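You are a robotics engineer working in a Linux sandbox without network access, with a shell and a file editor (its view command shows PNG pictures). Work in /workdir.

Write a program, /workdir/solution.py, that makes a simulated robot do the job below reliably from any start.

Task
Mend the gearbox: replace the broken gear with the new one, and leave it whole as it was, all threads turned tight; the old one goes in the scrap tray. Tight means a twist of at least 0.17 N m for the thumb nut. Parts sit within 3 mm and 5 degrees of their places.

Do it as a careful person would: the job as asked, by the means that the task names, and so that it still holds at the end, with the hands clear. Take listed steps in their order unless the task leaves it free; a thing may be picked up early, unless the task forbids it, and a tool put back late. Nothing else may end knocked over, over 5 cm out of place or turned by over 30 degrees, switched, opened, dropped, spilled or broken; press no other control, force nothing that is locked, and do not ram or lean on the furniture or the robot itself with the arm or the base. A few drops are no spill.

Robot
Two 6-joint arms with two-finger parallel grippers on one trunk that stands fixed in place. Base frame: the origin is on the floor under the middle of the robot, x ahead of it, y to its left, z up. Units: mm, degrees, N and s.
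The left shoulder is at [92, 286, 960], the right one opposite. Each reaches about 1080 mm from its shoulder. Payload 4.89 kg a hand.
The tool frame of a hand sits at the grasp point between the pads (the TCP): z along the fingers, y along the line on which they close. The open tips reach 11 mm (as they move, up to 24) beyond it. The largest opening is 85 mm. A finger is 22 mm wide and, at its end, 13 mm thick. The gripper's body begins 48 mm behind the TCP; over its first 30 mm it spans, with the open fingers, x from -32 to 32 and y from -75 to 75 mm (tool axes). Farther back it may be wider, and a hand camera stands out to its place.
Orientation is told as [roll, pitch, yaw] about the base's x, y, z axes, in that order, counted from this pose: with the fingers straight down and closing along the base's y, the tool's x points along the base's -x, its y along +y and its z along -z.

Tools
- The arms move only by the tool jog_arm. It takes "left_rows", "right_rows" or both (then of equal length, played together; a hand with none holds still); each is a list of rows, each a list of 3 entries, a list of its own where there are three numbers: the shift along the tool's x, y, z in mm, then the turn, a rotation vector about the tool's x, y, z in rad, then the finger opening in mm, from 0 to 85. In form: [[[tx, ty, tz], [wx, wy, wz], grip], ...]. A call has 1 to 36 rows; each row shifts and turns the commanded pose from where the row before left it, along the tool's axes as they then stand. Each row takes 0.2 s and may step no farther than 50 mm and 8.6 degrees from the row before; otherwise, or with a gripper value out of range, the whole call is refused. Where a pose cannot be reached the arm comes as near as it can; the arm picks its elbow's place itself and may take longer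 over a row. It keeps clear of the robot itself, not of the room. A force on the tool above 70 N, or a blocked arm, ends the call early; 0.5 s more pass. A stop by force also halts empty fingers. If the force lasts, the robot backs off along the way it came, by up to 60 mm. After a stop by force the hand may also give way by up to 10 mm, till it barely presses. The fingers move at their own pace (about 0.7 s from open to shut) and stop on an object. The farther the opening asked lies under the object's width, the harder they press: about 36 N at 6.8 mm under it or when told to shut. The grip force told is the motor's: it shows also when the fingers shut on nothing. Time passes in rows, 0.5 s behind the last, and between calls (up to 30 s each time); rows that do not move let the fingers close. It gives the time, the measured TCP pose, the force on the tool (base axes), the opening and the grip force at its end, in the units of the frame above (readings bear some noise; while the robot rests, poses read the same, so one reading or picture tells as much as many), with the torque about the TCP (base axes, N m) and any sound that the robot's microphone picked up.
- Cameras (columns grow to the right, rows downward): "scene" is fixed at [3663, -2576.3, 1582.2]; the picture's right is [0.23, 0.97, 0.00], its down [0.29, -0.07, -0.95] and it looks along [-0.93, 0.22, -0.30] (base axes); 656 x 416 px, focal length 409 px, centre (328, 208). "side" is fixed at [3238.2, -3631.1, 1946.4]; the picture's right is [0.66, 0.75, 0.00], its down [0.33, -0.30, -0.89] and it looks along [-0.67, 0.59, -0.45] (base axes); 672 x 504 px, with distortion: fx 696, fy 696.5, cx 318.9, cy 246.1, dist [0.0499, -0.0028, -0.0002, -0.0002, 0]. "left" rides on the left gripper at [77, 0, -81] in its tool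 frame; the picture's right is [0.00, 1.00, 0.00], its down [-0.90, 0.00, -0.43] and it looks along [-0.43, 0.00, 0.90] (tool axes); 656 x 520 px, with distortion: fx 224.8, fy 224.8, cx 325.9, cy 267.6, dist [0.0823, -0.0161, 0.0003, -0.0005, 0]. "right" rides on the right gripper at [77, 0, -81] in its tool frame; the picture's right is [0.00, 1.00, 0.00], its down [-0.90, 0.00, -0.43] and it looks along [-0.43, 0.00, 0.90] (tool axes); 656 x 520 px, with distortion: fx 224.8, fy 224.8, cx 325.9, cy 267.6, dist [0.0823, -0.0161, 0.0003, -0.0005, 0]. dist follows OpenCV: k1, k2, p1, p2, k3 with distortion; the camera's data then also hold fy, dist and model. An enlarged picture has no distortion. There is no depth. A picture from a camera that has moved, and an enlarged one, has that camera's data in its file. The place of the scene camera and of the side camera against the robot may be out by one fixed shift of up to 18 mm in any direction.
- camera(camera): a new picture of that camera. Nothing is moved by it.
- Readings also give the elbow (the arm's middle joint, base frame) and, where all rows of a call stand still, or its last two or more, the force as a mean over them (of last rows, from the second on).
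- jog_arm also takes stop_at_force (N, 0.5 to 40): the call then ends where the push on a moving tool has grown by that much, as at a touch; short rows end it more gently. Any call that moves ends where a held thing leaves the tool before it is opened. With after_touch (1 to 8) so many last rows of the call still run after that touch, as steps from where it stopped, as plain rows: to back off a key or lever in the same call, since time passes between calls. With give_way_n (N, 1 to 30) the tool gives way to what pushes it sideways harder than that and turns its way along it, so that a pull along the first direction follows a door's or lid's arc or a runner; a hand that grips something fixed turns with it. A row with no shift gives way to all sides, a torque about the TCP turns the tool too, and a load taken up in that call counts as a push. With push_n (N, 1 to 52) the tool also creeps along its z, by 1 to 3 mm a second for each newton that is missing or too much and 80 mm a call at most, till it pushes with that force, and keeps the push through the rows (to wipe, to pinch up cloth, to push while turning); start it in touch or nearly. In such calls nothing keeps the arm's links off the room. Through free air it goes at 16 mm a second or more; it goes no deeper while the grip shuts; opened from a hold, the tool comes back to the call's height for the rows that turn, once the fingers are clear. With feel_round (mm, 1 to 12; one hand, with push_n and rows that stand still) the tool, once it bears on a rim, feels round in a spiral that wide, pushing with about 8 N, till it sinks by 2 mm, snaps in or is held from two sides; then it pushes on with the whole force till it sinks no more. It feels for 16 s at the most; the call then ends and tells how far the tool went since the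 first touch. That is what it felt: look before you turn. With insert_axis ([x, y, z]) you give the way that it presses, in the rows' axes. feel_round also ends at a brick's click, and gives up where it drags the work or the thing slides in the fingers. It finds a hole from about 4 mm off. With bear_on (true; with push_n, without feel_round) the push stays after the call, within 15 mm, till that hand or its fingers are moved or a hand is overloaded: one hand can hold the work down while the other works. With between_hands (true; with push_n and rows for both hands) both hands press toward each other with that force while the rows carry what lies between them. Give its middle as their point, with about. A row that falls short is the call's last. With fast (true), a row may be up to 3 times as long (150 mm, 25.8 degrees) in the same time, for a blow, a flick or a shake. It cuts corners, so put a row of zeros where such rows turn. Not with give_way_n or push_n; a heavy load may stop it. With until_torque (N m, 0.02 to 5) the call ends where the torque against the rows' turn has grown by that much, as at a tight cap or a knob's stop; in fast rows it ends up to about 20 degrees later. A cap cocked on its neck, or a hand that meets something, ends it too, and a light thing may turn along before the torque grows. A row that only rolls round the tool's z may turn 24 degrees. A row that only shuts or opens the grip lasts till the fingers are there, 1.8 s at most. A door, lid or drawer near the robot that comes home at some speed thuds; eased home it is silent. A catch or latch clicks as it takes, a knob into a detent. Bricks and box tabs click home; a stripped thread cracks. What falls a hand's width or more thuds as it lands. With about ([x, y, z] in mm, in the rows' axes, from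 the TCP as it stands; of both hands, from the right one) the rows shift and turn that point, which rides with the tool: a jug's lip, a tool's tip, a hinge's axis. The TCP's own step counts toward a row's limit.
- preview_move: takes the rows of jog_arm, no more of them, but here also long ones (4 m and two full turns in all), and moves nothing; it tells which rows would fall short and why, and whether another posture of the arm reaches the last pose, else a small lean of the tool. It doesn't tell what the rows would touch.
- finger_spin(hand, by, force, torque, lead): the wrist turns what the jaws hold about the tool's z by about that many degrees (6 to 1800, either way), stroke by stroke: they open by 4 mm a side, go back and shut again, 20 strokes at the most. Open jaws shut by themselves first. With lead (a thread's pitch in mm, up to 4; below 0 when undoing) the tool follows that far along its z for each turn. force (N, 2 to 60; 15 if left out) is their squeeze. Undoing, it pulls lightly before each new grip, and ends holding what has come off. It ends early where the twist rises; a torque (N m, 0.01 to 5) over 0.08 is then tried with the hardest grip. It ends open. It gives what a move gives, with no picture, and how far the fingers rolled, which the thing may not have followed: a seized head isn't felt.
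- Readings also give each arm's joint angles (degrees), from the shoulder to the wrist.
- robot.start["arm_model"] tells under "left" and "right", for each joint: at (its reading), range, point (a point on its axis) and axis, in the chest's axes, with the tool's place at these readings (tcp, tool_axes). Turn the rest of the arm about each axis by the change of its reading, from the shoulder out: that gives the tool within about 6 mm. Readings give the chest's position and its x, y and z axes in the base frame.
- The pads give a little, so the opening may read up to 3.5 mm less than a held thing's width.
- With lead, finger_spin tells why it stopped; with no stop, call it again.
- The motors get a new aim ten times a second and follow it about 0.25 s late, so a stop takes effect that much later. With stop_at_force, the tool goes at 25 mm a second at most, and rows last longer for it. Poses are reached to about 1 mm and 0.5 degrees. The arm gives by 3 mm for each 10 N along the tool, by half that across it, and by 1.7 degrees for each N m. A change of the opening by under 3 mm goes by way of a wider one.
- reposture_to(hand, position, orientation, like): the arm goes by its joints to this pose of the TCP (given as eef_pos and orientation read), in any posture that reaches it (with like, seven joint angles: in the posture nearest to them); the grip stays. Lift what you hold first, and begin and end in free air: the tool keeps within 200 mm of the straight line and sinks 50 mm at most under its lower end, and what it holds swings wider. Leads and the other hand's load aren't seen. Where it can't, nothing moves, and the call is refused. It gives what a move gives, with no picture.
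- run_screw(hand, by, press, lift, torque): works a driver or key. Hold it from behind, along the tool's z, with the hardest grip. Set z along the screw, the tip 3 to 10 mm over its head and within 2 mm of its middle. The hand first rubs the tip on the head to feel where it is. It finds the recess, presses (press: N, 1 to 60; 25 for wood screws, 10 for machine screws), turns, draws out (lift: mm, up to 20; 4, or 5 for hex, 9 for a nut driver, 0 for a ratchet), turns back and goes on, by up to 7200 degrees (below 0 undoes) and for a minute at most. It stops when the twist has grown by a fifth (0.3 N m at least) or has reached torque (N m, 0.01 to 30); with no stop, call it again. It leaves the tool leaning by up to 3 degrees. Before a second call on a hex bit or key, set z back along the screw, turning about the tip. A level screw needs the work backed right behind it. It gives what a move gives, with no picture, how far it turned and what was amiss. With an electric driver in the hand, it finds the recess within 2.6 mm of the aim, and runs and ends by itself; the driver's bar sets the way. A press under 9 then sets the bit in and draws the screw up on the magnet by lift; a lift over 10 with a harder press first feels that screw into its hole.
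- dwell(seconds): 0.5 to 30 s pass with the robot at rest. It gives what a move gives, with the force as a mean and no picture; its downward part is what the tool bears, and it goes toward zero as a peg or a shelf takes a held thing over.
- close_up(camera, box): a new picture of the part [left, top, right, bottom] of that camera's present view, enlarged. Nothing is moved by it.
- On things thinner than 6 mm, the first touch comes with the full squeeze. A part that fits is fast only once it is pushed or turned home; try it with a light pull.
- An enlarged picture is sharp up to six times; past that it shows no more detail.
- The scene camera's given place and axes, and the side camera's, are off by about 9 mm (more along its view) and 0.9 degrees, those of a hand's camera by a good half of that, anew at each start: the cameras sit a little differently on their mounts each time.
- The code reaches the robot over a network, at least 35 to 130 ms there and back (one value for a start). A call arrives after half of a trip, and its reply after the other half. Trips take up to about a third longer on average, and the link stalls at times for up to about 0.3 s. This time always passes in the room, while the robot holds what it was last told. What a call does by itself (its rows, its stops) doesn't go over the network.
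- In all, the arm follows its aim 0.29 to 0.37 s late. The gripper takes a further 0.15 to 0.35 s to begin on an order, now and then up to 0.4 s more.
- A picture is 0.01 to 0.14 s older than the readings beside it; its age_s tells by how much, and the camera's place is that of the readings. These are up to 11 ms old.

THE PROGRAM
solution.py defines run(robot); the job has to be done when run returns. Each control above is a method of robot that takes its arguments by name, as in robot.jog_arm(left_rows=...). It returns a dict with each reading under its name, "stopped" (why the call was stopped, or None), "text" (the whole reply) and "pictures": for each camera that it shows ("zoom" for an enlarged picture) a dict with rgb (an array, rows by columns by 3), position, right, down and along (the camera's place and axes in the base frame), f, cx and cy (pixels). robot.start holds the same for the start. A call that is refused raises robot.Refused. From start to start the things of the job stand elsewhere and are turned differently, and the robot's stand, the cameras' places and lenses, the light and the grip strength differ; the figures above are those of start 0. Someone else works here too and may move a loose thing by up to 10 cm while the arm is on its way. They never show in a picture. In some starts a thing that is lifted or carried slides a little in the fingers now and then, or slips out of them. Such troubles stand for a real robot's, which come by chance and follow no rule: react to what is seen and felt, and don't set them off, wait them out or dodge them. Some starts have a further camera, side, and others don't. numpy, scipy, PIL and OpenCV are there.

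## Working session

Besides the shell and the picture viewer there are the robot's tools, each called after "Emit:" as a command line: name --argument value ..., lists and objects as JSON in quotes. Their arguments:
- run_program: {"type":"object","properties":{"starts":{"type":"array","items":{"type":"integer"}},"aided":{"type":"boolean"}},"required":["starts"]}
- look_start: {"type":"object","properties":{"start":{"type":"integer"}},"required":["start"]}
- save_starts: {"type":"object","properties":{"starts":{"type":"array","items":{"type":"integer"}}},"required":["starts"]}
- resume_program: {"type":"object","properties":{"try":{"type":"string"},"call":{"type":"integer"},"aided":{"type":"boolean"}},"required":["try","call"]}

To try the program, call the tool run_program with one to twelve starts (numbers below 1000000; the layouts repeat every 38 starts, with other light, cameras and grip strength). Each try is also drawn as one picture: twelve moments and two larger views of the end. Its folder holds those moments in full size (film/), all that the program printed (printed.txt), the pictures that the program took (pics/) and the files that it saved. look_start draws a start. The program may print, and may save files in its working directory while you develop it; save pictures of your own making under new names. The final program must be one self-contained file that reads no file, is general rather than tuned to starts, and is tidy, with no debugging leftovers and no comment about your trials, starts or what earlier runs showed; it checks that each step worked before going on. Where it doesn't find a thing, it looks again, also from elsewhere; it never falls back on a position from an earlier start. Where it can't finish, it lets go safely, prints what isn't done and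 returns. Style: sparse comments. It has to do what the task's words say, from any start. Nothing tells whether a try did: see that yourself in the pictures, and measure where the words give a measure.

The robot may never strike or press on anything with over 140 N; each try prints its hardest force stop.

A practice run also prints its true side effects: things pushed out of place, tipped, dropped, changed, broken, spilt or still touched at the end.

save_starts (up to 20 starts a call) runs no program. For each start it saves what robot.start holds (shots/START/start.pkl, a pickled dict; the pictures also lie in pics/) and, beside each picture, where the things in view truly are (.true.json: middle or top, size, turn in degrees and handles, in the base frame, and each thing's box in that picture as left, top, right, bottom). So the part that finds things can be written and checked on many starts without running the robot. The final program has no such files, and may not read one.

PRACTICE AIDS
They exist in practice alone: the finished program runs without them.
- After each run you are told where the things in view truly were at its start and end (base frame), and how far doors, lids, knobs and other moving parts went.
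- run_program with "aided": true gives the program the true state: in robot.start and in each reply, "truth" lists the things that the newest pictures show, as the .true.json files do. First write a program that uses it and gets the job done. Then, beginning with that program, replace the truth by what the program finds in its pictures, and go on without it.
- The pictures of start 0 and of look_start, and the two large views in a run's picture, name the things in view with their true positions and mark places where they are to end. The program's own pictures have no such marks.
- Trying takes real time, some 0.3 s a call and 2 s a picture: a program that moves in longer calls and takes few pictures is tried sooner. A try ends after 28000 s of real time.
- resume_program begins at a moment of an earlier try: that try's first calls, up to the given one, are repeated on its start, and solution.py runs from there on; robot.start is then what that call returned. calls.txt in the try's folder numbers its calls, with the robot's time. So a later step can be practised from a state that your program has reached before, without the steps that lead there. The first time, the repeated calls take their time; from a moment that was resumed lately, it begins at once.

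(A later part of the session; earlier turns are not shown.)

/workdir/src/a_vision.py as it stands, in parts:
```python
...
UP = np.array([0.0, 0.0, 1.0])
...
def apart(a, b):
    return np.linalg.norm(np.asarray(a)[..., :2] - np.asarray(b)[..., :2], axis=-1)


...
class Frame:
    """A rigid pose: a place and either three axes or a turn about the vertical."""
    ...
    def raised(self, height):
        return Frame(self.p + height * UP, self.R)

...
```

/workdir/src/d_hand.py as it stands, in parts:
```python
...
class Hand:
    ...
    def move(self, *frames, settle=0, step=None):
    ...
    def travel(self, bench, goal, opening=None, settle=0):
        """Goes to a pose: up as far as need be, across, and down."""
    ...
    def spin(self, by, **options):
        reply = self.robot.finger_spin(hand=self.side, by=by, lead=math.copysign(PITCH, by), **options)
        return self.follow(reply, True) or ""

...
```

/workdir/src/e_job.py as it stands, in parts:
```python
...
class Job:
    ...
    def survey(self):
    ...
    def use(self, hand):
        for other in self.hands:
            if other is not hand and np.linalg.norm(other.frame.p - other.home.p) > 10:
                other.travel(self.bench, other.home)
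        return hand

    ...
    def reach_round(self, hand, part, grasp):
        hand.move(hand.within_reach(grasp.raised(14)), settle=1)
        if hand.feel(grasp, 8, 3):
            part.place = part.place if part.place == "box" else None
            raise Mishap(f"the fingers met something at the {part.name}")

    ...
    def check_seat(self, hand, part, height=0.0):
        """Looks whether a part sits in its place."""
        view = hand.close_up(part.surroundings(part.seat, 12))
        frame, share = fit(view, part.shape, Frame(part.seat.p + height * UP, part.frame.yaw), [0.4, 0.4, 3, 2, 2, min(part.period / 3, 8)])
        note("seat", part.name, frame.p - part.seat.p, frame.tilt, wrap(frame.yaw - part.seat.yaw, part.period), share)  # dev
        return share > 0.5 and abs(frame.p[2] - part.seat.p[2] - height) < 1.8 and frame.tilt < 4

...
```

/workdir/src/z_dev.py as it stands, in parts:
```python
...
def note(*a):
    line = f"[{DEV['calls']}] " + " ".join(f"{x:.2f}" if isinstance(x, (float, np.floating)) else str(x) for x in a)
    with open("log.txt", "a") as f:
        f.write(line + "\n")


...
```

```bash
cd /workdir; cat src/e_job.py
```

```text
# ---- The job

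class Job:
    def __init__(self, robot):
        self.robot = robot
        self.hands = [Hand(robot, "left"), Hand(robot, "right")]

    def move_both(self, *frames):
        goals = [hand.stance(frame) for hand, frame in zip(self.hands, frames)]
        count = max(len(copy.copy(hand).rows(goal, 45)) for hand, goal in zip(self.hands, goals))
        reply = self.robot.jog_arm(**{hand.side + "_rows": hand.rows(goal, 45, count) + hand.still(2)
                                      for hand, goal in zip(self.hands, goals)})
        for hand in self.hands:
            hand.follow(reply)

    def survey(self):
        views = []
        for x, y, z, yaw, lean in ((600, 230, 1120, 0, 20), (600, 300, 1150, -25, 25), (520, 170, 1150, 20, 30)):
            self.move_both(*(frame_of([x, y * hand.sign, z, yaw * hand.sign, -lean, 0]) for hand in self.hands))
            for hand in self.hands:
                views.append(hand.look())
                if len(views) <= 2:
                    views[-1].balance()
            box = find_gearbox(views)
            if box:
                break
        else:
            raise Mishap("the gearbox is not in sight")
        close_ups = []
        for hand in sorted(self.hands, key=lambda h: -apart(h.shoulder, box.p)):
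            poses = [hand.viewpoint(box(KNOB) + shift * unit(np.cross(UP, box.p - hand.shoulder)), *view)
                     for shift, *view in ((0, 220, 0, 35), (0, 200, 70), (70, 280, 0), (-70, 210, 0), (0, 200, -70))]
            self.move_both(*(poses[0].raised(60) if h is hand else h.home for h in self.hands))
            for k, pose in enumerate(poses):
                hand.move(pose, settle=5)
                close_ups.append(hand.close_up(box(BOX_CORNERS)))
                if k in (1, 2, 4):
                    views.append(hand.look())
            hand.rise(60)
        self.box, agreeing = calibrate(close_ups, box)
        note("box", self.box.p, self.box.yaw, len(agreeing), [h.lens.error for h in self.hands])  # dev
        self.bench = Bench(self.box, views)
        dump_map(self, views)  # dev
        self.nuts = [Part("thumb nut", "nut", self.box @ Frame([x, 0, NUT_SEAT])) for x in (-STUD, STUD)]
        self.cover = Part("cover", "cover", self.box.raised(COVER_SEAT))
        self.old = Part("broken gear", "gear", self.box.raised(GEAR_SEAT))
        self.old.likeness = 0.35
        self.new = Part("new gear", "gear", self.box.raised(GEAR_SEAT), None)
        self.tray = Part("scrap tray", "tray", self.box, None)
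        self.parts = [*self.nuts, self.cover, self.old, self.new, self.tray]
        for part in (self.tray, self.new):
            spots = np.array([spot for view in views for spot in self.sightings(view, part)]).reshape(-1, 3)
            near = apart(spots[:, None], spots) < 20
            if near.sum(1).max(initial=0) >= 2:
                part.frame, part.place = Frame(np.median(spots[near[near.sum(1).argmax()]], 0)), "bench"
            note(part.name, part.place, part.frame.p, len(spots), near.sum(1).max(initial=0))  # dev
        if self.new.place:
            self.bench.forget(self.new.frame.p, 40)

    # ---- Looking for things

    def sightings(self, view, part):
        """Places on the bench where a patch of the part's colour and size lies, the nearest to its last place first."""
        gearbox = [self.box(np.vstack([lifted(oblong(half_x + 2, half_y + 2) + (x, y), z) for z in (low, high + 2)]))
                   for x, y, half_x, half_y, low, high in BOX_SOLIDS]
        others = [p.frame.p for p in self.parts if p is not part and p.kind == part.kind and p.place in ("bench", "tray")]
        spots = []
        for pixel, area in blobs(view, part.colour, gearbox):
            spot = view.at_height(pixel, self.bench.z + part.middle) - part.middle * UP
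            if (part.area[0] < area * view.pixel_area(spot) < part.area[1] and self.bench.top[self.bench.cells(spot)]
                    and not view.veil(spot[None])[0] and all(apart(spot, other) > 15 for other in others)):
                spots.append(spot)
        return sorted(spots, key=lambda spot: apart(spot, part.frame.p))

    def locate(self, hand, part, guess):
        """Takes a close look at a place on the bench; notes the part's pose if it lies there."""
        radius = np.linalg.norm(part.footprint, axis=1).max()
        view = hand.close_up(guess + np.vstack([lifted(ring(radius + 15, 12), z) for z in (0, 25)]))
        for spot in sorted(self.sightings(view, part), key=lambda spot: apart(spot, guess))[:2] + [guess] * (part is self.tray):
            slack = 12 if part is self.tray else 2.5
            frame, share = fit(view, part.shape, Frame(spot, part.frame.yaw), [slack, slack, 0, 0, 0, part.period / 3])
            note("locate", part.name, frame.p, frame.yaw, "blob", spot - frame.p, "was", part.frame.p - frame.p, share)  # dev
            if share > part.likeness:
                part.frame, part.place = frame, "bench"
                return True
        return False

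    def find(self, part):
        """Looks for a loose part from above, first around its last place, then all over the bench."""
        part.place, last = None, np.r_[part.frame.p[:2], self.bench.z]
        grid = [np.array([x, y, self.bench.z]) for x in (550, 750, 950) for y in (-350, -120, 120, 350)]
        grid = sorted((p for p in grid if self.bench.top[self.bench.cells(p)]), key=lambda p: apart(p, last))
        for target, yaw in [(last, 0), (last, 70), (last, -70), *((p, 0) for p in grid)]:
            hand = self.use(min(self.hands, key=lambda h: apart(h.shoulder, target)))
            hand.travel(self.bench, hand.viewpoint(target, 430, yaw), 85, settle=4)
            if any(self.locate(hand, part, spot) for spot in self.sightings(hand.look(), part)[:4]):
                return
        raise Mishap(f"the {part.name} is not in sight")

    def inspect(self, hand):
        """Measures how the part sits in the fingers."""
        part = hand.part
        view = hand.close_up(part.surroundings(hand.frame @ hand.held, 8), at_load=True)
        frame, share = fit(view, part.shape, view.hand @ hand.held, [2.5, 0.6, 2.5, 1, 4, min(part.period / 3, 5)], view.hand.R)
        held = view.hand.inverse() @ frame
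        note("inspect", part.name, held.p, Rotation.from_matrix(held.R @ hand.held.R.T).as_rotvec(degrees=True), "was", hand.held.p, share)  # dev
        if share > part.likeness:
            hand.held = held
        return share > part.likeness

    # ---- Handling

    def use(self, hand):
        for other in self.hands:
            if other is not hand and np.linalg.norm(other.frame.p - other.home.p) > 10:
                other.travel(self.bench, other.home)
        return hand

    def refresh(self, but=None):
        self.bench.furnish([part for part in self.parts if part.place == "bench" and part is not but])

    def cost(self, hand, frame, opening=None):
        """How unfit a pose is: out of reach, near to things, or with the wrist near its stop."""
        if hand.spare(frame) < 3 or hand.twist(frame) > 173:
            return math.inf
        return self.bench.risk(hand.body(frame, opening)) + hand.twist(frame) / 20

    def grasps(self, hand, part, frame):
        """The ways to hold a part that lies at a pose: upright if the arm reaches, else leaning."""
        if part.kind == "cover":
            upright = [frame @ Frame(part.grip_height * UP, yaw) for yaw in (-90, 90)]
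        else:
            upright = [Frame(frame.p + part.grip_height * UP, self.box.yaw + yaw) for yaw in range(0, 360, 15)]
        if hand.spare(upright[0].raised(12)) > 3 or part.place == "box":
            return upright
        inward = unit((hand.shoulder - frame.p) * (1, 1, 0))
        for angle in range(8, 50, 3):
            corner = frame.p + (part.grip_height - FINGER_TIP) * UP + 11 * max(0, 1 - angle / 35) * inward
            leaning = [hand.leaning(Frame(corner, bearing(inward) + yaw) @ Frame([x, 0, FINGER_TIP]), angle, corner)
                       for yaw, x in ((0, -11), (180, 11))]
            if hand.spare(leaning[0].raised(45)) > 8:
                return leaning
        return []

    def plan_grasp(self, part, hands):
        """The best hand and pose for taking a part, with a liking for the given hands."""
        self.refresh(part)
        options = [(self.cost(hand, grasp, part.place != "box" and part.width + 16) + 40 * grasp.tilt + 300 * (hand not in hands)
                    - min(hand.spare(grasp), 30), hand, grasp)
                   for hand in self.hands for grasp in self.grasps(hand, part, part.frame)]
        cost, hand, grasp = min(options, key=lambda option: option[0], default=(math.inf, None, None))
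        if cost == math.inf:
            raise Mishap(f"the {part.name} is out of reach")
        note("grasp", part.name, hand.side, hand.stance(grasp), cost, hand.spare(grasp))  # dev
        return self.use(hand), grasp

    def reach_round(self, hand, part, grasp):
        hand.move(hand.within_reach(grasp.raised(14)), settle=1)
        if hand.feel(grasp, 8, 3):
            part.place = part.place if part.place == "box" else None
            raise Mishap(f"the fingers met something at the {part.name}")

    def shut_on(self, hand, part):
        hand.set_grip(0)
        if abs(hand.width - part.width) > 3:
            hand.set_grip(part.width + 14)
            part.place = None
            raise Mishap(f"the fingers missed the {part.name}")
        hand.part, hand.held, part.place = part, hand.frame.inverse() @ part.frame, "hand"
        hand.held.p[1] = 0

    def let_go(self, hand, place):
        part, hand.part = hand.part, None
        part.frame, part.place = hand.frame @ hand.held, place
        hand.set_grip(part.width + 14)

    def holder(self, part):
        return next(hand for hand in self.hands if hand.part is part)

    def pick(self, part, hands):
        """Takes a part from the bench, after a last look from just above it."""
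        for _ in range(5):
            if part.place is None:
                self.find(part)
            hand, grasp = self.plan_grasp(part, hands)
            planned = part.frame
            hand.travel(self.bench, hand.within_reach(grasp.raised(48)), part.width + 16, settle=4)
            if not self.locate(hand, part, planned.p):
                part.place = None
                continue
            swing = wrap(part.frame.yaw - planned.yaw, 180) if part.kind == "cover" else 0
            if apart(part.frame.p, planned.p) < 10 and abs(swing) < 8:
                grasp = Frame(part.frame.p, swing) @ Frame(grasp.p - planned.p, grasp.R)
                self.reach_round(hand, part, grasp)
                self.shut_on(hand, part)
                hand.move(hand.within_reach(grasp.raised(25)), step=10)
                return
        raise Mishap(f"the {part.name} could not be taken")

    def spots(self, part, hands):
        """Bare places for a part that all the given hands reach upright, each with the effort it takes, the best first."""
        bench = self.bench
        points = bench.points[::3, ::3][bench.room[::3, ::3] > 25]
        points = points[np.all([np.abs(apart(points, hand.shoulder) - 640) < 245 for hand in hands], 0)]
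        spots = []
        for yaw in (0, 90, -90) if part.kind == "cover" else (0,):
            rim = bench.cells(points[:, None] + Frame([0, 0, 0], part.seat.yaw + yaw)(part.footprint))
            room, edge = bench.room[rim].min(1), bench.edge[rim].min(1)
            effort = (apart(points, part.seat.p) + 0.3 * apart(points, hands[0].shoulder) + abs(yaw) / 3
                      + 4 * np.clip(40 - room, 0, 40) + 1.5 * np.clip(100 - edge, 0, 100))
            spots += [(effort[k], Frame(points[k], part.seat.yaw + yaw)) for k in np.flatnonzero(room >= 10)]
        return sorted(spots, key=lambda spot: spot[0])

    def parking(self, hand, hands):
        """A pose for the hand that sets its part down, leaving room for the cover if that is still to come."""
        part, others = hand.part, [p for p in self.parts if p.place == "bench"]
        self.bench.furnish(others)
        if self.cover.place == "box":
            for _, spot in self.spots(self.cover, self.seat_hands(self.cover)[:1])[:1]:
                self.bench.furnish(others + [Part("room", "cover", spot)])
        options = [(effort + self.cost(hand, pose, part.width + 16), pose)
                   for effort, spot in self.spots(part, [hand, *hands])[:40]
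                   for yaw in range(0, 360, 360 if part.kind == "cover" else 30)
                   for pose in [spot @ Frame([0, 0, 0], yaw) @ hand.held.inverse()]]
        cost, pose = min(options, key=lambda option: option[0], default=(math.inf, None))
        if cost == math.inf:
            raise Mishap(f"there is no room for the {part.name}")
        note("parking", part.name, hand.stance(pose), cost)  # dev
        return pose

    def set_down(self, hand, pose):
        """Lowers the held part till it touches; tells whether it did so at about that pose."""
        hand.move(hand.within_reach(pose.raised(9)))
        return hand.feel(pose.raised(-7), 3, 1.5) and hand.frame.p[2] < pose.p[2] + 7

    def park(self, part, hands=()):
        hand = self.use(self.holder(part))
        for _ in range(6):
            pose = self.parking(hand, hands)
            patch = (pose @ hand.held)(np.vstack([part.footprint, part.footprint + 10 * unit(part.footprint)]))
            hand.travel(self.bench, hand.within_reach(pose.raised(75)), settle=3)
            self.inspect(hand)
            if not self.bench.confirm_bare(hand.look(), patch):
                note("spot is taken")  # dev
                continue
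            if self.set_down(hand, pose):
                self.let_go(hand, "bench")
                part.frame = Frame([*part.frame.p[:2], self.bench.z], part.frame.yaw)
                return hand.rise(35)
            self.bench.bare[self.bench.cells(patch)] = False
            hand.rise(40)
        raise Mishap(f"the {part.name} could not be set down")

    def seat_hands(self, part):
        """The hands that can work at the part's seat: those with reach to spare, else the better one."""
        spare = [hand.spare(part.seat.raised(part.grip_height + 20)) for hand in self.hands]
        return [hand for hand, reach in zip(self.hands, spare) if reach >= min(max(spare), 15)]

    def fetch(self, part):
        """Gets a part squarely into a hand that reaches its seat, by way of the bench if need be."""
        hands = self.seat_hands(part)
        for _ in range(4):
            if part.place != "hand":
                self.pick(part, hands)
            hand = self.holder(part)
            if hand in hands and hand.held.tilt < 4:
                return hand
            self.park(part, hands[:1])
        raise Mishap(f"no square grip on the {part.name}")

    def insert(self, hand, seats, entry, force):
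        """Lowers the held part over its pin or studs, from entry mm above one of the seats."""
        part = hand.part
        options = [(self.cost(hand, pose) + 30 * abs(pose.R[:, 1] @ self.box.R[:, 0]) * (part.kind == "gear"), k)
                   for k, pose in enumerate(seat @ hand.held.inverse() for seat in seats)]
        seat = seats[min(options)[1]]
        hand.travel(self.bench, hand.within_reach((seat @ hand.held.inverse()).raised(entry + 14)), settle=4)
        for shift in ((0, 0), (0, 0), (0.8, 0), (-0.8, 0), (0, 0.8), (0, -0.8)):
            if not self.inspect(hand) or hand.held.tilt > 5:
                self.park(part)
                raise Mishap(f"the {part.name} has slid in the fingers")
            pose = seat.nudged(np.r_[shift, 0, 0, 0, 0]) @ hand.held.inverse()
            hand.move(pose.raised(entry + 4), step=3, settle=2)
            note("above", part.name, hand.frame.p - pose.raised(entry + 4).p, hand.stance(hand.frame)[3:] - hand.stance(pose)[3:])  # dev
            hand.aim[:3] = hand.frame.p
            hand.feel(pose.raised(-2.5), force, 1.0)
            left = (hand.frame @ hand.held).p[2] - seat.p[2]
            note("inserted", part.name, left, hand.frame.p - pose.p)  # dev
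            if left < 1.5:
                return
            hand.move(hand.within_reach(pose.raised(entry + 12)), step=5, settle=3)
        raise Mishap(f"the {part.name} does not go in")

    def check_seat(self, hand, part, height=0.0):
        """Looks whether a part sits in its place."""
        view = hand.close_up(part.surroundings(part.seat, 12))
        frame, share = fit(view, part.shape, Frame(part.seat.p + height * UP, part.frame.yaw), [0.4, 0.4, 3, 2, 2, min(part.period / 3, 8)])
        note("seat", part.name, frame.p - part.seat.p, frame.tilt, wrap(frame.yaw - part.seat.yaw, part.period), share)  # dev
        return share > 0.5 and abs(frame.p[2] - part.seat.p[2] - height) < 1.8 and frame.tilt < 4

    # ---- The steps

    def lift_off(self, part):
        hand, grasp = self.plan_grasp(part, self.seat_hands(part))
        if part.kind == "gear":
            grasp = min((part.seat @ Frame(part.grip_height * UP, yaw) for yaw in (0, 180)), key=hand.twist)
        hand.travel(self.bench, hand.within_reach(grasp.raised(35)), part.width + 14)
        self.reach_round(hand, part, grasp)
        if part.kind == "nut":
            for _ in range(8):
                if "come off" in hand.spin(-1800, force=20):
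                    break
            else:
                raise Mishap("the thumb nut does not come off")
            part.frame = Frame(hand.frame.p - part.grip_height * UP, hand.frame.yaw)
        self.shut_on(hand, part)
        here = frame_of(hand.aim)
        if hand.feel(here.raised(8 if part.kind == "nut" else 18), 20, 4):
            self.let_go(hand, "box")
            raise Mishap(f"the {part.name} is stuck")
        hand.rise(12)

    def take_off(self, part):
        if part.place is None:
            self.find(part)
        if part.place == "box":
            self.lift_off(part)
        if part.place == "hand":
            self.park(part)

    def tray_poses(self, hand):
        """Poses that bring the held gear to the middle of the tray's floor, leaning as far as the reach asks."""
        floor = self.tray.frame.p + 4 * UP
        poses = []
        for yaw in range(0, 360, 30):
            pose = hand.within_reach((Frame(floor, yaw) @ hand.held.inverse()).raised(70), floor + 70 * UP).raised(-70)
            poses.append(pose.raised(floor[2] - (pose @ hand.held)(hand.part.footprint)[:, 2].min()))
        return sorted((p for p in poses if p.tilt < 36), key=lambda p: self.cost(hand, p))

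    def scrap(self, part):
        if self.tray.place is None and part.place != "hand":
            self.find(self.tray)
        nearest = [min(self.hands, key=lambda h: apart(h.shoulder, self.tray.frame.p))]
        if part.place == "box":
            self.lift_off(part)
        elif part.place != "hand":
            self.pick(part, nearest)
        if self.tray.place is None or not self.tray_poses(self.holder(part)):
            self.park(part, nearest)
            self.pick(part, nearest)
        hand = self.holder(part)
        for _ in range(4):
            poses, planned = self.tray_poses(hand), self.tray.frame.p
            if not poses:
                break
            hand.travel(self.bench, poses[0].raised(70), settle=3)
            if not (self.locate(hand, self.tray, planned)
                    or any(self.locate(hand, self.tray, spot) for spot in self.sightings(hand.look(), self.tray)[:2])):
                self.tray.place = None
                self.park(part)
                break
            if apart(self.tray.frame.p, planned) < 12:
                pose = Frame(poses[0].p + self.tray.frame.p - planned, poses[0].R)
                hand.move(pose.raised(40))
                if not self.set_down(hand, pose):
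                    break
                self.let_go(hand, "tray")
                return hand.rise(60)
        raise Mishap("the broken gear did not get into the tray")

    def mesh(self, hand):
        """The turn at which the new gear's teeth fall between those of both small gears."""
        hand.travel(self.bench, hand.viewpoint(self.box([0, 0, PIN_TOP]), 190), settle=4)
        view = hand.close_up(self.box(lifted(oblong(62, 28), PIN_TOP - 8)))
        phases = []
        for x in (-PINION, PINION):
            gap_inward = self.box @ Frame([x, 0, GEAR_SEAT], PINION_TOOTH / 2)
            frame, share = fit(view, SMALL_GEAR, gap_inward, [0.4, 0.4, 0.5, 0, 0, PINION_TOOTH / 3])
            note("pinion", frame.p - gap_inward.p, wrap(frame.yaw - gap_inward.yaw, PINION_TOOTH), share)  # dev
            if share > 0.4:
                phases.append(np.exp(-2j * np.pi * (frame.yaw - gap_inward.yaw) / PINION_TOOTH))
        return self.box.yaw + np.angle(sum(phases)) / (2 * np.pi) * TOOTH

    def fit_gear(self, part):
        if part.place != "hand":
            part.seat = Frame(part.seat.p, self.mesh(self.use(self.seat_hands(part)[0])))
        hand = self.fetch(part)
        self.insert(hand, [part.seat @ Frame([0, 0, 0], k * TOOTH) for k in range(14)], PIN_TOP - GEAR_SEAT, 12)
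        self.let_go(hand, "box")
        hand.rise(50, settle=4)
        self.check_seat(hand, part)

    def fit_cover(self, part):
        hand = self.fetch(part)
        self.insert(hand, [part.seat], STUD_TOP - COVER_SEAT, 6)
        self.let_go(hand, "box")
        hand.rise(50, settle=4)
        self.check_seat(hand, part)

    def screw_on(self, part):
        hand = self.fetch(part)
        seats = [Frame(part.seat.p + THREAD * UP, yaw) for yaw in range(0, 360, 30)]
        self.insert(hand, seats, STUD_TOP - NUT_SEAT - THREAD, 12)
        hand.part, part.place = None, "box"
        for _ in range(6):
            if hand.spin(1800, force=15, torque=TIGHT):
                break
        hand.grip = part.width + 14
        hand.rise(50, settle=4)
        self.check_seat(hand, part)

    def recover(self):
        for hand in self.hands:
            if hand.frame.p[2] < self.bench.z + 200:
                if not hand.part:
                    hand.set_grip(max(hand.grip, 30))
                hand.rise(35)

    def steps(self):
        return [*((self.take_off, part) for part in (*self.nuts, self.cover)), (self.scrap, self.old),
                (self.fit_gear, self.new), (self.fit_cover, self.cover), *((self.screw_on, nut) for nut in self.nuts)]

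    def work(self, first=0):
        for k, (step, part) in enumerate(self.steps()):
            if k < first: continue  # dev
            checkpoint(self, k)  # dev
            for _ in range(3):
                try:
                    step(part)
                    break
                except Mishap as mishap:
                    print(mishap)
                    note("MISHAP", mishap)  # dev
                    self.recover()
            else:
                return
        self.use(None)


def run(robot):
    job = Job(robot)
    job.survey()
    job.work()
```

```bash
cd /workdir; cat src/z_dev.py build.py lg.py; python lg.py 013_start7 33 47 f;  python lg.py 013_start7 94 120 f
```

```text
import pickle, time, traceback
np.set_printoptions(suppress=True, precision=2, linewidth=200)
LOG = []
DEV = dict(calls=0, shown=0, t=0.0, robot=None)


def note(*a):
    line = f"[{DEV['calls']}] " + " ".join(f"{x:.2f}" if isinstance(x, (float, np.floating)) else str(x) for x in a)
    with open("log.txt", "a") as f:
        f.write(line + "\n")


def show(view, shape, frame, m):
    im = view.rgb[..., ::-1].copy()
    for pts, col in ((view.project(frame(m.points)), (0, 255, 0)), (m.pixels[m.weight > 0.3], (0, 0, 255))):
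        for u in pts:
            if np.all(np.abs(u) < 5000):
                cv2.circle(im, tuple(np.round(u * 8).astype(int)), 6, col, -1, cv2.LINE_AA, 3)
    im = im[::-1, ::-1].copy()
    cv2.putText(im, f"{m.share(frame):.2f}", (5, im.shape[0] - 8), 0, 0.7, (0, 255, 255), 2)
    DEV["shown"] += 1
    if shape is not GEARBOX or m.share(frame) < 0.6:
        cv2.imwrite(f"fit_{DEV['calls']:03d}_{DEV['shown']:03d}.jpg", im)


def dump_map(job, views):
    b = job.bench
    im = cv2.applyColorMap((b.heights[0] * 0.85).astype(np.uint8), cv2.COLORMAP_JET)
    im[b.bare] = 255
    im[~b.top] = 60
    cv2.imwrite("map.png", cv2.resize(im[::-1, ::-1], None, fx=2, fy=2, interpolation=cv2.INTER_NEAREST))
    ims = [cv2.resize((v.rgb[..., ::-1] * (1 - 0.5 * m[..., None] * np.array([1, 0, 1]))).astype(np.uint8)[::-1, ::-1], (328, 260)) for v, m in zip(views, b.masks)]
    cv2.imwrite("masks.jpg", np.vstack([np.hstack(ims[:4]), np.hstack(ims[-4:])]))
    del b.masks


def checkpoint(job, k):
    note("=== STEP", k)
    hands = [dict((a, b) for a, b in h.__dict__.items() if a not in ("robot", "first")) for h in job.hands]
    firsts = [dict(rgb=h.first.rgb, position=h.first.given.p, right=h.first.given.R[:, 0], down=h.first.given.R[:, 1], along=h.first.given.R[:, 2],
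                   f=h.first.f[0], fy=h.first.f[1], cx=h.first.centre[0] + .5, cy=h.first.centre[1] + .5, dist=h.first.dist) for h in job.hands]
    state = dict(job=dict((a, b) for a, b in job.__dict__.items() if a not in ("robot", "hands")), hands=hands, firsts=firsts, calls=DEV["calls"], k=k)
    with open(f"state{k}.pkl", "wb") as f:
        Saver(f).dump(state)


class Saver(pickle.Pickler):
    def persistent_id(self, o):
        if isinstance(o, type) and globals().get(o.__name__) is o and o.__name__ in ("Frame", "Lens", "Part", "Bench"):
            return o.__name__
        for n in ("NUT", "COVER", "GEAR", "TRAY"):
            if o is globals()[n]:
                return n


class Loader(pickle.Unpickler):
    def persistent_load(self, n):
        return globals()[n]


def restore(robot, data):
    import io
    state = Loader(io.BytesIO(data)).load()
    job = Job.__new__(Job)
    job.__dict__.update(state["job"]); job.robot = robot; job.hands = []
    for d, pic in zip(state["hands"], state["firsts"]):
        h = Hand.__new__(Hand); h.__dict__.update(d); h.robot = robot; h.first = View(pic, h.lens); job.hands.append(h)
    DEV["calls"] = state["calls"]
    return job, state["k"]


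class Recorder:
    def __init__(self, robot):
        self.__dict__["inner"] = robot

    def __getattr__(self, name):
        f = getattr(self.inner, name)
        if name in ("start", "Refused"):
            return f

        def call(**k):
            DEV["calls"] += 1
            o = f(**k)
            sides = [s for s in ("left", "right") if s + "_rows" in k or k.get("hand") == s]
            opt = {a: (len(b) if a.endswith("_rows") else b) for a, b in k.items()}
            txt = " ".join(f"{s[0]} {o[s + '_eef_pos']} {o[s + '_orientation']} F{o[s + '_ft_force']} M{o[s + '_moment']} w{o[s + '_gripper_width']} g{o[s + '_grip_force']}" for s in sides)
            extra = [l for l in o["text"].split("\n") if not l.startswith(("left_", "right_", "time_s", "chest", "left joints", "right joints"))] if sides else ""
            note("   ", o.get("time_s", ""), name, opt, txt, extra or "")
            return o
        return call


_run = run


def run(robot):
    try:
        _run(Recorder(robot))
    except Exception:
        print(traceback.format_exc()[-900:])
        note(traceback.format_exc())
import sys,glob,re
final='final' in sys.argv
s=''.join(open(f).read() for f in sorted(glob.glob('src/[a-y]_*.py')))
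if final: s=''.join(l for l in s.splitlines(True) if not l.rstrip().endswith('# dev'))
else: s+=open('src/z_dev.py').read()
for a in sys.argv[1:]:
    if a.endswith('.py'): s+=open(a).read()
open('solution.py','w').write(s); compile(s,'solution.py','exec'); print(len(s.splitlines()),'lines')
import sys,re
run=sys.argv[1]; lo=int(sys.argv[2]) if len(sys.argv)>2 else 0; hi=int(sys.argv[3]) if len(sys.argv)>3 else 10**9
mode=sys.argv[4] if len(sys.argv)>4 else 'n'
for l in open(f'runs/{run}/log.txt'):
    m=re.match(r'\[(\d+)\]',l); k=int(m.group(1)) if m else lo
    if not lo<=k<=hi: continue
    call=l.split(']',1)[-1].startswith('    ')
    if call and ('close_up' in l or ' camera ' in l): continue
    if call and mode=='n' and not ('finger_spin' in l or "['" in l): continue
    l=re.sub(r'\s+',' ',l).replace("'",'').replace('_rows','').replace('jog_arm ','').replace('stop_at_force','saf')
    if mode!='f': l=re.sub(r' M\[[^\]]*\]','',l)
    print(l[:420])
[33] 45.00 {left: 6} l [783.6, -10.8, 1039.5] [0.0, 0.0, -99.9] F[0.2, 1.1, -0.6] M[-0.01, 0.02, -0.02] w85.2 g0.0 
[33] box [789.76 -0.79 739.15] -89.98 9 [array([ 0.08, -5.77, 4.12, -0.51, -0.02, -0.1 ]), array([-4.43, -1.79, 5.26, -0.11, -0.11, -0.25])] 
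[33] scrap tray bench [744.69 185.28 739.15] 8 8 
[33] new gear bench [ 750.92 -169.07 739.15] 17 7 
[33] LOOSEN 
[34] 70.30 {left: 13} l [790.2, -69.4, 916.0] [-0.1, 0.1, 0.2] F[-0.4, 1.0, 0.1] M[0.03, 0.01, -0.02] w38.5 g0.0 
[35] 71.50 {left: 2} l [789.3, -68.8, 894.7] [-0.1, 0.1, 0.1] F[-0.8, -0.4, 0.0] M[-0.02, -0.01, 0.0] w38.5 g0.0 
[36] 73.20 {left: 5, saf: 8} l [789.5, -69.2, 881.1] [-0.1, 0.1, 0.1] F[-0.3, -0.6, -0.3] M[-0.01, 0.01, 0.02] w38.5 g0.1 
[37] 74.70 {left: 2} l [789.5, -68.5, 881.4] [-0.1, 0.1, 0.1] F[-0.9, 1.7, 0.2] M[0.02, 0.03, 0.0] w24.6 g44.7 
[38] 76.30 {left: 4} l [789.6, -68.5, 881.4] [-0.2, 0.3, 3.1] F[-3.6, 3.5, 0.9] M[-0.1, 0.01, -0.03] w24.6 g44.9 
[39] 77.80 {left: 4} l [789.6, -68.6, 881.4] [0.0, 0.4, 5.8] F[-3.6, 2.3, 1.1] M[-0.05, 0.0, 0.0] w24.6 g44.7 
[40] 79.30 {left: 4} l [789.6, -68.6, 881.4] [0.0, 0.3, 9.0] F[-3.7, 2.3, 0.4] M[-0.06, -0.02, -0.03] w24.6 g44.8 
[41] 80.80 {left: 4} l [789.7, -68.5, 881.4] [-0.2, 0.5, 12.1] F[-3.6, 2.8, -0.5] M[-0.13, 0.01, -0.02] w24.6 g45.0 
[42] 82.50 {left: 4} l [789.6, -68.6, 881.4] [-0.1, 0.2, 15.0] F[-1.2, 0.8, 0.3] M[-0.13, 0.01, -0.07] w24.6 g45.0 
[43] 84.00 {left: 4} l [789.6, -68.6, 881.4] [0.0, 0.2, 17.8] F[0.0, -0.4, 0.2] M[-0.05, 0.02, -0.01] w24.6 g45.1 
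[44] 85.60 {left: 4} l [789.6, -68.7, 881.4] [0.0, 0.2, 21.0] F[0.4, 0.3, 3.0] M[-0.02, 0.02, -0.01] w24.6 g44.6 
[45] 87.10 {left: 2} l [789.5, -68.5, 880.1] [-0.1, 0.2, 21.0] F[0.4, -0.7, 0.2] M[0.0, -0.01, -0.03] w38.4 g0.0 
[46] 89.60 {left: 9} l [789.8, -68.5, 931.0] [-0.1, 0.2, 21.0] F[0.0, 1.2, 0.2] M[0.0, 0.0, 0.05] w38.4 g0.0 
[47] seat thumb nut [-0.91 -0.54 0.8 ] 0.09 -9.34 0.98 
[47] grasp thumb nut right [789.79 -68.79 880.65 15.02 0. 0. ] -29.94 99.58 
[94] 553.00 finger_spin {hand: right, by: 1800, lead: 1.0, force: 15, torque: 0.28} r [790.7, -68.4, 883.8] [1.8, 2.3, 49.8] F[0.1, -0.8, 0.1] M[0.03, -0.01, 0.04] w36.4 g0.0 [fingers rolled: 227.0, strokes: 4, stopped: the twist at the wrist rose to the torque asked for] 
[95] 555.50 {right: 9} r [790.6, -69.0, 933.2] [2.0, 2.2, 49.8] F[-0.4, 1.0, -0.2] M[0.01, -0.01, 0.04] w38.1 g0.0 
[96] seat thumb nut [-0.26 -0.25 1.6 ] 0.68 6.43 0.93 
[96] TIGHTEN 
[97] 558.90 {right: 11} r [449.8, -331.2, 1099.6] [0.2, 0.0, 0.1] F[-0.2, 0.5, 0.4] M[0.05, 0.04, 0.02] w38.1 g0.0 
[98] 562.50 {left: 13} l [788.2, -67.9, 914.1] [0.2, 0.2, -0.1] F[-1.4, 0.2, 0.5] M[-0.01, 0.01, 0.05] w38.4 g0.1 
[99] 563.60 {left: 2} l [788.5, -67.8, 893.9] [0.1, 0.1, 0.0] F[-0.3, -0.2, 0.1] M[-0.01, -0.01, 0.02] w38.4 g0.1 
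[100] 565.30 {left: 5, saf: 8} l [788.6, -68.0, 879.8] [0.1, 0.1, 0.0] F[-0.7, 0.1, 0.0] M[0.0, -0.01, 0.02] w38.4 g0.1 
[101] 566.90 {left: 2} l [788.6, -68.3, 879.8] [0.0, 0.1, -0.1] F[2.8, -2.3, -0.1] M[0.13, -0.01, -0.12] w24.7 g45.0 
[102] 568.40 {left: 4} l [788.8, -68.3, 879.8] [0.1, 0.1, -2.7] F[1.0, -1.0, -0.1] M[-0.03, -0.1, 0.1] w24.7 g45.3 
[103] 569.90 {left: 4} l [788.8, -68.2, 879.7] [0.1, 0.0, -5.8] F[1.1, 0.4, -0.1] M[0.3, -0.11, 0.06] w24.0 g44.3 
[104] 571.50 {left: 4} l [788.7, -68.2, 879.7] [0.1, 0.0, -8.7] F[-0.6, 2.0, -0.5] M[-0.03, 0.07, 0.24] w24.0 g44.5 
[105] 573.00 {left: 4} l [788.7, -68.1, 879.6] [0.1, 0.0, -11.7] F[1.5, -0.1, -0.3] M[0.19, -0.13, 0.1] w24.4 g45.0 
[106] 574.50 {left: 4} l [788.7, -68.0, 879.6] [0.1, 0.0, -14.6] F[0.7, -1.4, 0.5] M[0.25, -0.1, 0.16] w24.4 g45.3 
[107] 576.00 {left: 4} l [788.8, -68.0, 879.5] [0.2, 0.0, -17.5] F[-0.3, -0.6, 1.3] M[-0.1, -0.02, 0.2] w24.4 g44.6 
[108] 577.60 {left: 4} l [788.8, -68.0, 879.3] [0.2, 0.0, -20.7] F[-0.2, 0.7, 0.2] M[-0.07, 0.09, 0.28] w24.4 g44.7 
[109] 579.10 {left: 4} l [789.2, -67.9, 879.2] [0.1, 0.0, -23.5] F[0.8, -0.5, -0.3] M[-0.1, -0.02, 0.42] w24.4 g44.7 
[110] 580.70 {left: 4} l [789.3, -67.9, 879.2] [0.0, 0.1, -26.7] F[0.9, -1.4, 0.0] M[-0.21, 0.09, 0.23] w24.4 g45.0 
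[111] 582.20 {left: 4} l [789.2, -67.8, 879.2] [0.0, 0.1, -29.7] F[1.0, 0.5, -0.3] M[-0.04, 0.01, 0.32] w24.4 g44.6 
[112] 583.80 {left: 4} l [789.2, -67.7, 879.2] [0.0, 0.1, -32.8] F[-0.2, 0.0, 0.6] M[0.22, -0.2, 0.09] w24.4 g44.4 
[113] 585.30 {left: 2} l [789.0, -68.2, 879.2] [0.0, 0.1, -33.0] F[-0.4, -0.5, 0.1] M[-0.02, -0.01, -0.01] w38.0 g0.1 
[114] 587.80 {left: 9} l [788.3, -68.2, 929.6] [0.0, 0.1, -33.0] F[0.8, -0.2, 0.2] M[0.0, -0.01, -0.01] w38.0 g0.0 
[115] seat thumb nut [-0.42 0.17 0.69] 0.76 -2.82 0.98 
```

```bash
cd /workdir; ls runs; ls runs/013_start7 | head -30; cat runs/013_start7/printed.txt; for f in runs/011_start6/*.txt; do echo $f; done; python lg.py 011_start6 0 999 n | grep -E "seat|spin|inserted|MISHAP|STEP" | cut -c1-260
```

```text
003_start7
004_start7
005_start7
006_start7
007_start7
008_start7
009_start0
009_start1
009_start10
009_start15
009_start2
009_start3
009_start4
009_start5
009_start6
009_start7
009_start8
009_start9
010_start0
010_start15
010_start3
010_start6
010_start7
011_start0
011_start15
011_start6
011_start7
012_start6
013_start7
calls.txt
film
film.png
fit_047_021.jpg
fit_059_022.jpg
fit_089_023.jpg
fit_096_024.jpg
fit_115_025.jpg
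log.txt
map.png
masks.jpg
pics
printed.txt
solution.py
runs/011_start6/calls.txt
runs/011_start6/log.txt
runs/011_start6/printed.txt
[33] === STEP 0 
[37] 144.40 finger_spin {hand: right, by: -1800, lead: -1.0, force: 20} r [839.7, -82.6, 883.4] [-0.7, 0.1, 164.9] F[-0.1, -1.4, 0.2] w37.1 g0.0 [fingers rolled: -810.0, strokes: 6] 
[38] 208.80 finger_spin {hand: right, by: -1800, lead: -1.0, force: 20} r [840.3, -82.3, 885.6] [0.4, -0.4, 165.5] F[0.1, -0.8, -0.5] w35.7 g0.1 [fingers rolled: -720.0, strokes: 5] 
[39] 270.10 finger_spin {hand: right, by: -1800, lead: -1.0, force: 20} r [840.1, -82.4, 893.3] [-0.2, -0.6, 165.6] F[0.3, 0.2, 0.0] w24.5 g41.5 [fingers rolled: -720.0, strokes: 5, stopped: it has come off its thread and is still held] 
[50] === STEP 1 
[54] 364.50 finger_spin {hand: right, by: -1800, lead: -1.0, force: 20} r [839.9, -218.7, 884.0] [-1.0, -0.3, 159.5] F[0.4, 0.2, -0.1] w37.0 g0.1 [fingers rolled: -790.0, strokes: 5] 
[55] 429.20 finger_spin {hand: right, by: -1800, lead: -1.0, force: 20} r [839.9, -218.4, 886.0] [0.2, -0.6, 160.0] F[-0.2, -0.6, 0.0] w37.0 g0.1 [fingers rolled: -720.0, strokes: 5] 
[56] 489.70 finger_spin {hand: right, by: -1800, lead: -1.0, force: 20} r [839.9, -218.0, 893.0] [0.8, -0.3, 160.0] F[-1.3, -0.5, -0.4] w24.3 g42.3 [fingers rolled: -720.0, strokes: 5, stopped: it has come off its thread and is still held] 
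[69] === STEP 2 
[79] MISHAP the cover slipped out of the fingers 
[84] === STEP 3 
[99] === STEP 4 
[114] inserted new gear 0.84 [ 0.54 -0.44 0.84] 
[117] seat new gear [-0.22 -0.55 1.14] 0.18 0.10 0.93 
[117] === STEP 5 
[127] inserted cover -0.04 [ 0.43 0.43 -0.05] 
[130] seat cover [ 0.32 0.64 -0.15] 0.24 0.02 0.98 
[130] === STEP 6 
[140] inserted thumb nut 0.26 [-0.49 -0.18 0.26] 
[141] 727.90 finger_spin {hand: right, by: 1800, lead: 1.0, force: 15, torque: 0.28} r [840.4, -82.1, 883.9] [0.1, -0.1, -139.0] F[0.4, 0.6, -0.3] w37.3 g0.0 [fingers rolled: 1070.0, strokes: 7] 
[142] 792.50 finger_spin {hand: right, by: 1800, lead: 1.0, force: 15, torque: 0.28} r [840.2, -82.0, 881.0] [0.1, -0.1, -138.9] F[0.0, 0.5, -0.1] w37.3 g0.0 [fingers rolled: 900.0, strokes: 6] 
[143] 827.50 finger_spin {hand: right, by: 1800, lead: 1.0, force: 15, torque: 0.28} r [840.4, -82.1, 880.6] [-0.2, -0.6, 1.8] F[-0.4, 0.9, 0.0] w37.3 g0.1 [fingers rolled: 203.0, strokes: 4, stopped: the twist at the wrist rose to the torque asked for] 
[145] seat thumb nut [-0.4 -0.32 0.55] 0.57 11.67 0.95 
[145] === STEP 7 
[155] inserted thumb nut 4.11 [ 0.37 -0.26 4.11] 
[159] inserted thumb nut 4.20 [-0.03 -0.3 4.19] 
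[163] inserted thumb nut 5.42 [0.34 0.34 5.4 ] 
[167] inserted thumb nut 0.40 [ 1. -0.13 0.37] 
[168] 936.60 finger_spin {hand: right, by: 1800, lead: 1.0, force: 15, torque: 0.28} r [840.1, -218.2, 883.8] [-0.2, 0.0, -150.5] F[-0.5, -0.6, -0.4] w37.1 g0.0 [fingers rolled: 1140.0, strokes: 7] 
[169] 999.40 finger_spin {hand: right, by: 1800, lead: 1.0, force: 15, torque: 0.28} r [839.8, -218.2, 882.3] [0.5, 0.6, -150.7] F[0.9, 0.1, -0.1] w37.1 g0.1 [fingers rolled: 900.0, strokes: 6] 
[170] 1025.30 finger_spin {hand: right, by: 1800, lead: 1.0, force: 15, torque: 0.28} r [839.5, -218.4, 881.6] [0.5, 0.0, -63.0] F[0.4, -0.5, -0.4] w37.1 g0.0 [fingers rolled: 129.0, strokes: 3, stopped: the twist at the wrist rose to the torque asked for] 
[172] seat thumb nut [-0.25 0.17 0.86] 0.66 8.85 0.96 
```

```bash
cd /workdir; tail -5 runs/013_start7/calls.txt; cat shots/7/pics/*scene*.true.json | head -c 3000; cat summ.py; python summ.py | head -50
```

```text
111 582.2 s jog_arm
112 583.8 s jog_arm
113 585.3 s jog_arm
114 587.8 s jog_arm
115 587.9 s close_up
{"time_s": 0.0, "things": [{"name": "small gear", "centre": [790.0, 36.0, 842.0], "size": [35.0, 34.0, 15.0], "yaw": -72.0, "tilt": 0, "foot_top_z": [835.0, 850.0], "box": [484, 300, 493, 308]}, {"name": "small gear", "centre": [790.0, -37.0, 842.0], "size": [35.0, 34.0, 15.0], "yaw": -72.0, "tilt": 0, "foot_top_z": [835.0, 850.0]}, {"name": "new gear", "centre": [752.0, -170.0, 747.0], "size": [47.0, 46.0, 15.0], "yaw": -177.0, "tilt": 0, "foot_top_z": [740.0, 755.0], "box": [435, 323, 446, 334]}, {"name": "gear cover", "centre": [790.0, 0.0, 860.0], "size": [160.0, 48.0, 18.0], "yaw": -90.0, "tilt": 0, "foot_top_z": [851.0, 869.0], "box": [467, 293, 500, 320]}, {"name": "thumb nut", "centre": [790.0, 68.0, 862.0], "size":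 [25.0, 25.0, 13.0], "yaw": -90.0, "tilt": 0, "foot_top_z": [855.0, 868.0], "box": [493, 295, 499, 301]}, {"name": "thumb nut", "centre": [790.0, -68.0, 862.0], "size": [25.0, 25.0, 13.0], "yaw": -90.0, "tilt": 0, "foot_top_z": [855.0, 868.0], "box": [469, 310, 476, 317]}, {"name": "broken gear", "centre": [790.0, 0.0, 842.0], "size": [47.0, 46.0, 15.0], "yaw": -90.0, "tilt": 0, "foot_top_z": [835.0, 850.0], "box": [477, 303, 488, 313]}, {"name": "scrap", "top": [747.0, 183.0, 744.0], "size": [114.0, 94.0], "yaw": -91.0}, {"name": "scrap tray", "centre": [747.0, 183.0, 754.0], "size": [120.0, 100.0, 28.0], "yaw": -91.0, "tilt": 0, "foot_top_z": [740.0, 768.0], "box": [481, 274, 515, 303]}, {"name": "orange ball", "centre": [747.0, -378.0, 765.0], "size": [43.0, 43.0, 43.0], "yaw": 169.0, "tilt": 0, "foot_top_z": [744.0, 787.0], "box": [398, 345, 408, 357]}, {"name": "ball dish", "centre": [747.0, -378.0, 749.0], "size": [72.0, 72.0, 18.0], "yaw": -94.0, "tilt": 0, "foot_top_z": [740.0, 758.0], "box": [392, 341, 413, 363]}]}import pickle,json,glob
for s in range(38):
    d=pickle.load(open(f'shots/{s}/start.pkl','rb'))
    T={}
    for f in glob.glob(f'shots/{s}/pics/*.true.json'):
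        for t in json.load(open(f))['things']:
            c=t.get('centre',t.get('top'))
            T[(t['name'],tuple(c))]=t
    print(s,'L',d['left_eef_pos'],d['left_orientation'],'R',d['right_eef_pos'],d['right_orientation'],d['chest position'],list(d['pictures']))
    for (n,c),t in sorted(T.items()):
        if n!='scrap': print('    ',n,c,t['size'],t['yaw'])
0 L [646.1, 422.6, 1092.7] [0.0, 0.0, 0.0] R [624.3, -137.8, 1055.8] [0.0, 0.0, 0.0] [-0.0, 0.1, 960.1] ['scene', 'right', 'left', 'side']
     broken gear (850.0, 140.0, 842.0) [47.0, 46.0, 15.0] 0.0
     gear cover (850.0, 140.0, 860.0) [160.0, 48.0, 18.0] 0.0
     leaflet (798.0, 411.0, 873.0) [420.0, 193.0, 265.0] -11.0
     new gear (914.0, 219.0, 747.0) [47.0, 46.0, 15.0] -147.0
     oil can (400.0, 540.0, 833.0) [186.0, 78.0, 186.0] 12.0
     scrap tray (605.0, 118.0, 754.0) [120.0, 100.0, 28.0] 28.0
     small gear (813.0, 140.0, 842.0) [35.0, 34.0, 15.0] 18.0
     small gear (887.0, 140.0, 842.0) [35.0, 34.0, 15.0] 18.0
     thumb nut (782.0, 140.0, 862.0) [25.0, 25.0, 13.0] 0.0
     thumb nut (918.0, 140.0, 862.0) [25.0, 25.0, 13.0] 0.0
1 L [604.8, 286.9, 1069.9] [0.0, 0.0, 0.0] R [509.4, -234.2, 1153.6] [0.0, 0.0, 0.0] [0.0, 0.3, 960.1] ['scene', 'right', 'left', 'side']
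     broken gear (840.0, -50.0, 842.0) [47.0, 46.0, 15.0] -90.0
     gear cover (840.0, -50.0, 860.0) [160.0, 48.0, 18.0] -90.0
     new gear (761.0, -140.0, 747.0) [47.0, 46.0, 15.0] -46.0
     scrap tray (850.0, 109.0, 754.0) [120.0, 100.0, 28.0] 170.0
     small gear (840.0, -87.0, 842.0) [35.0, 34.0, 15.0] -72.0
     small gear (840.0, -14.0, 842.0) [35.0, 34.0, 15.0] -72.0
     thumb nut (840.0, -118.0, 862.0) [25.0, 25.0, 13.0] -90.0
     thumb nut (840.0, 18.0, 862.0) [25.0, 25.0, 13.0] -90.0
2 L [469.1, 306.9, 1137.5] [0.0, 0.0, 0.0] R [531.8, -177.3, 1110.1] [0.1, -0.1, -0.1] [0.1, -0.0, 960.0] ['scene', 'right', 'left', 'side']
     broken gear (840.0, 0.0, 842.0) [47.0, 46.0, 15.0] -90.0
     gear cover (840.0, 0.0, 860.0) [160.0, 48.0, 18.0] -90.0
     new gear (736.0, 105.0, 747.0) [47.0, 46.0, 15.0] 92.0
     small gear (840.0, -37.0, 842.0) [35.0, 34.0, 15.0] -72.0
     small gear (840.0, 36.0, 842.0) [35.0, 34.0, 15.0] -72.0
     thumb nut (840.0, -68.0, 862.0) [25.0, 25.0, 13.0] -90.0
     thumb nut (840.0, 68.0, 862.0) [25.0, 25.0, 13.0] -90.0
3 L [562.6, 261.7, 1140.6] [0.0, 0.0, 0.0] R [601.0, -326.3, 1089.1] [0.0, 0.0, 0.0] [0.0, 0.2, 960.0] ['scene', 'right', 'left', 'side']
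     broken gear (840.0, -50.0, 842.0) [47.0, 46.0, 15.0] -90.0
     gear cover (840.0, -50.0, 860.0) [160.0, 48.0, 18.0] -90.0
     new gear (704.0, -130.0, 747.0) [47.0, 46.0, 15.0] 162.0
     small gear (840.0, -87.0, 842.0) [35.0, 34.0, 15.0] -72.0
     small gear (840.0, -14.0, 842.0) [35.0, 34.0, 15.0] -72.0
     thumb nut (840.0, -118.0, 862.0) [25.0, 25.0, 13.0] -90.0
     thumb nut (840.0, 18.0, 862.0) [25.0, 25.0, 13.0] -90.0
4 L [500.1, 253.1, 1128.1] [0.0, 0.0, 0.0] R [676.0, -369.2, 1060.2] [-0.1, 0.0, 0.0] [-0.0, -0.1, 960.0] ['scene', 'right', 'left', 'side']
     ball dish (838.0, -432.0, 749.0) [72.0, 72.0, 18.0] -84.0
     broken gear (840.0, -50.0, 842.0) [47.0, 46.0, 15.0] -90.0
     gear cover (840.0, -50.0, 860.0) [160.0, 48.0, 18.0] -90.0
     new gear (846.0, -198.0, 747.0) [47.0, 46.0, 15.0] -118.0
     orange ball (838.0, -432.0, 765.0) [43.0, 43.0, 43.0] 179.0
     small gear (840.0, -87.0, 842.0) [35.0, 34.0, 15.0] -72.0
     small gear (840.0, -14.0, 842.0) [35.0, 34.0, 15.0] -72.0
     thumb nut (840.0, -118.0, 862.0) [25.0, 25.0, 13.0] -90.0
     thumb nut (840.0, 18.0, 862.0) [25.0, 25.0, 13.0] -90.0
5 L [635.8, 315.7, 1062.3] [0.0, 0.0, 0.0] R [528.4, -186.5, 1060.1] [0.0, 0.0, -0.1] [0.0, 0.1, 960.0] ['scene', 'right', 'left', 'side']
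     broken gear (790.0, 0.0, 842.0) [47.0, 46.0, 15.0] -90.0
     gear cover (790.0, 0.0, 860.0) [160.0, 48.0, 18.0] -90.0
     new gear (686.0, -95.0, 747.0) [47.0, 46.0, 15.0] 174.0Traceback (most recent call last):
  File "/workdir/summ.py", line 11, in <module>
    if n!='scrap': print('    ',n,c,t['size'],t['yaw'])
                   ~~~~~^^^^^^^^^^^^^^^^^^^^^^^^^^^^^^^
BrokenPipeError: [Errno 32] Broken pipe
```

```bash
cd /workdir; cat > x2.py <<'EOF'


def _run(robot):
    job = Job(robot); job.survey()
    for n, seq in ((job.nuts[1], (0.1, 0.17, 0.22, 0.28, 0.28, 0.35, 0.45, 0.7, 1.5)), (job.nuts[0], (0.28, 0.35, 0.35, 0.45))):
        hand = job.use(min(job.hands, key=lambda h: apart(h.shoulder, n.seat.p)))
        g = Frame(n.seat.p + 26.5 * UP, 0)
        hand.travel(job.bench, g.raised(50), 38, settle=4); job.check_seat(hand, n)
        job.reach_round(hand, n, g)
        hand.spin(-100, force=20); hand.grip = 38
        hand.move(Frame(hand.frame.p + 50 * UP, hand.frame.R), g.raised(50), settle=4); job.check_seat(hand, n)
        for t in seq:
            job.reach_round(hand, n, g)
            note('TORQUE', t, hand.spin(360, force=15, torque=t)); hand.grip = 38
            hand.move(Frame(hand.frame.p + 50 * UP, hand.frame.R), g.raised(50), settle=4); job.check_seat(hand, n)
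EOF
python build.py x2.py
```

```text
1265 lines
```

Emit:
run_program --starts '[7]'

```text
start 7: the program ran to its end; ended at 515 s after 114 calls; force stops 0; side effects: none; picture: runs/014_start7/film.png
truly, at the start (base frame, mm): small gear middle [790.0, 36.0, 842.0], turned -72.0 degrees; small gear middle [790.0, -37.0, 842.0], turned -72.0 degrees; new gear middle [752.0, -170.0, 747.0], turned -177.0 degrees; gear cover middle [790.0, 0.0, 860.0], turned -90.0 degrees; thumb nut middle [790.0, 68.0, 862.0], turned -90.0 degrees; thumb nut middle [790.0, -68.0, 862.0], turned -90.0 degrees; broken gear middle [790.0, 0.0, 842.0], turned -90.0 degrees; scrap top [747.0, 183.0, 744.0], turned -91.0 degrees; scrap tray middle [747.0, 183.0, 754.0], turned -91.0 degrees; orange ball middle [747.0, -378.0, 765.0], turned 169.0 degrees; ball dish middle [747.0, -378.0, 749.0], turned -94.0 degrees
truly, at the end (base frame, mm): small gear middle [790.0, 36.0, 842.0], turned -72.0 degrees; small gear middle [790.0, -37.0, 842.0], turned -72.0 degrees; new gear middle [752.0, -170.0, 747.0], turned -177.0 degrees; gear cover middle [790.0, 0.0, 860.0], turned -90.0 degrees; thumb nut middle [790.0, 68.0, 862.0], turned -127.0 degrees; thumb nut middle [790.0, -68.0, 862.0], turned -133.0 degrees; broken gear middle [790.0, 0.0, 842.0], turned -90.0 degrees; scrap top [747.0, 183.0, 744.0], turned -91.0 degrees; scrap tray middle [747.0, 183.0, 754.0], turned -91.0 degrees; leaflet middle [1024.0, -121.0, 873.0], turned -89.0 degrees
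```

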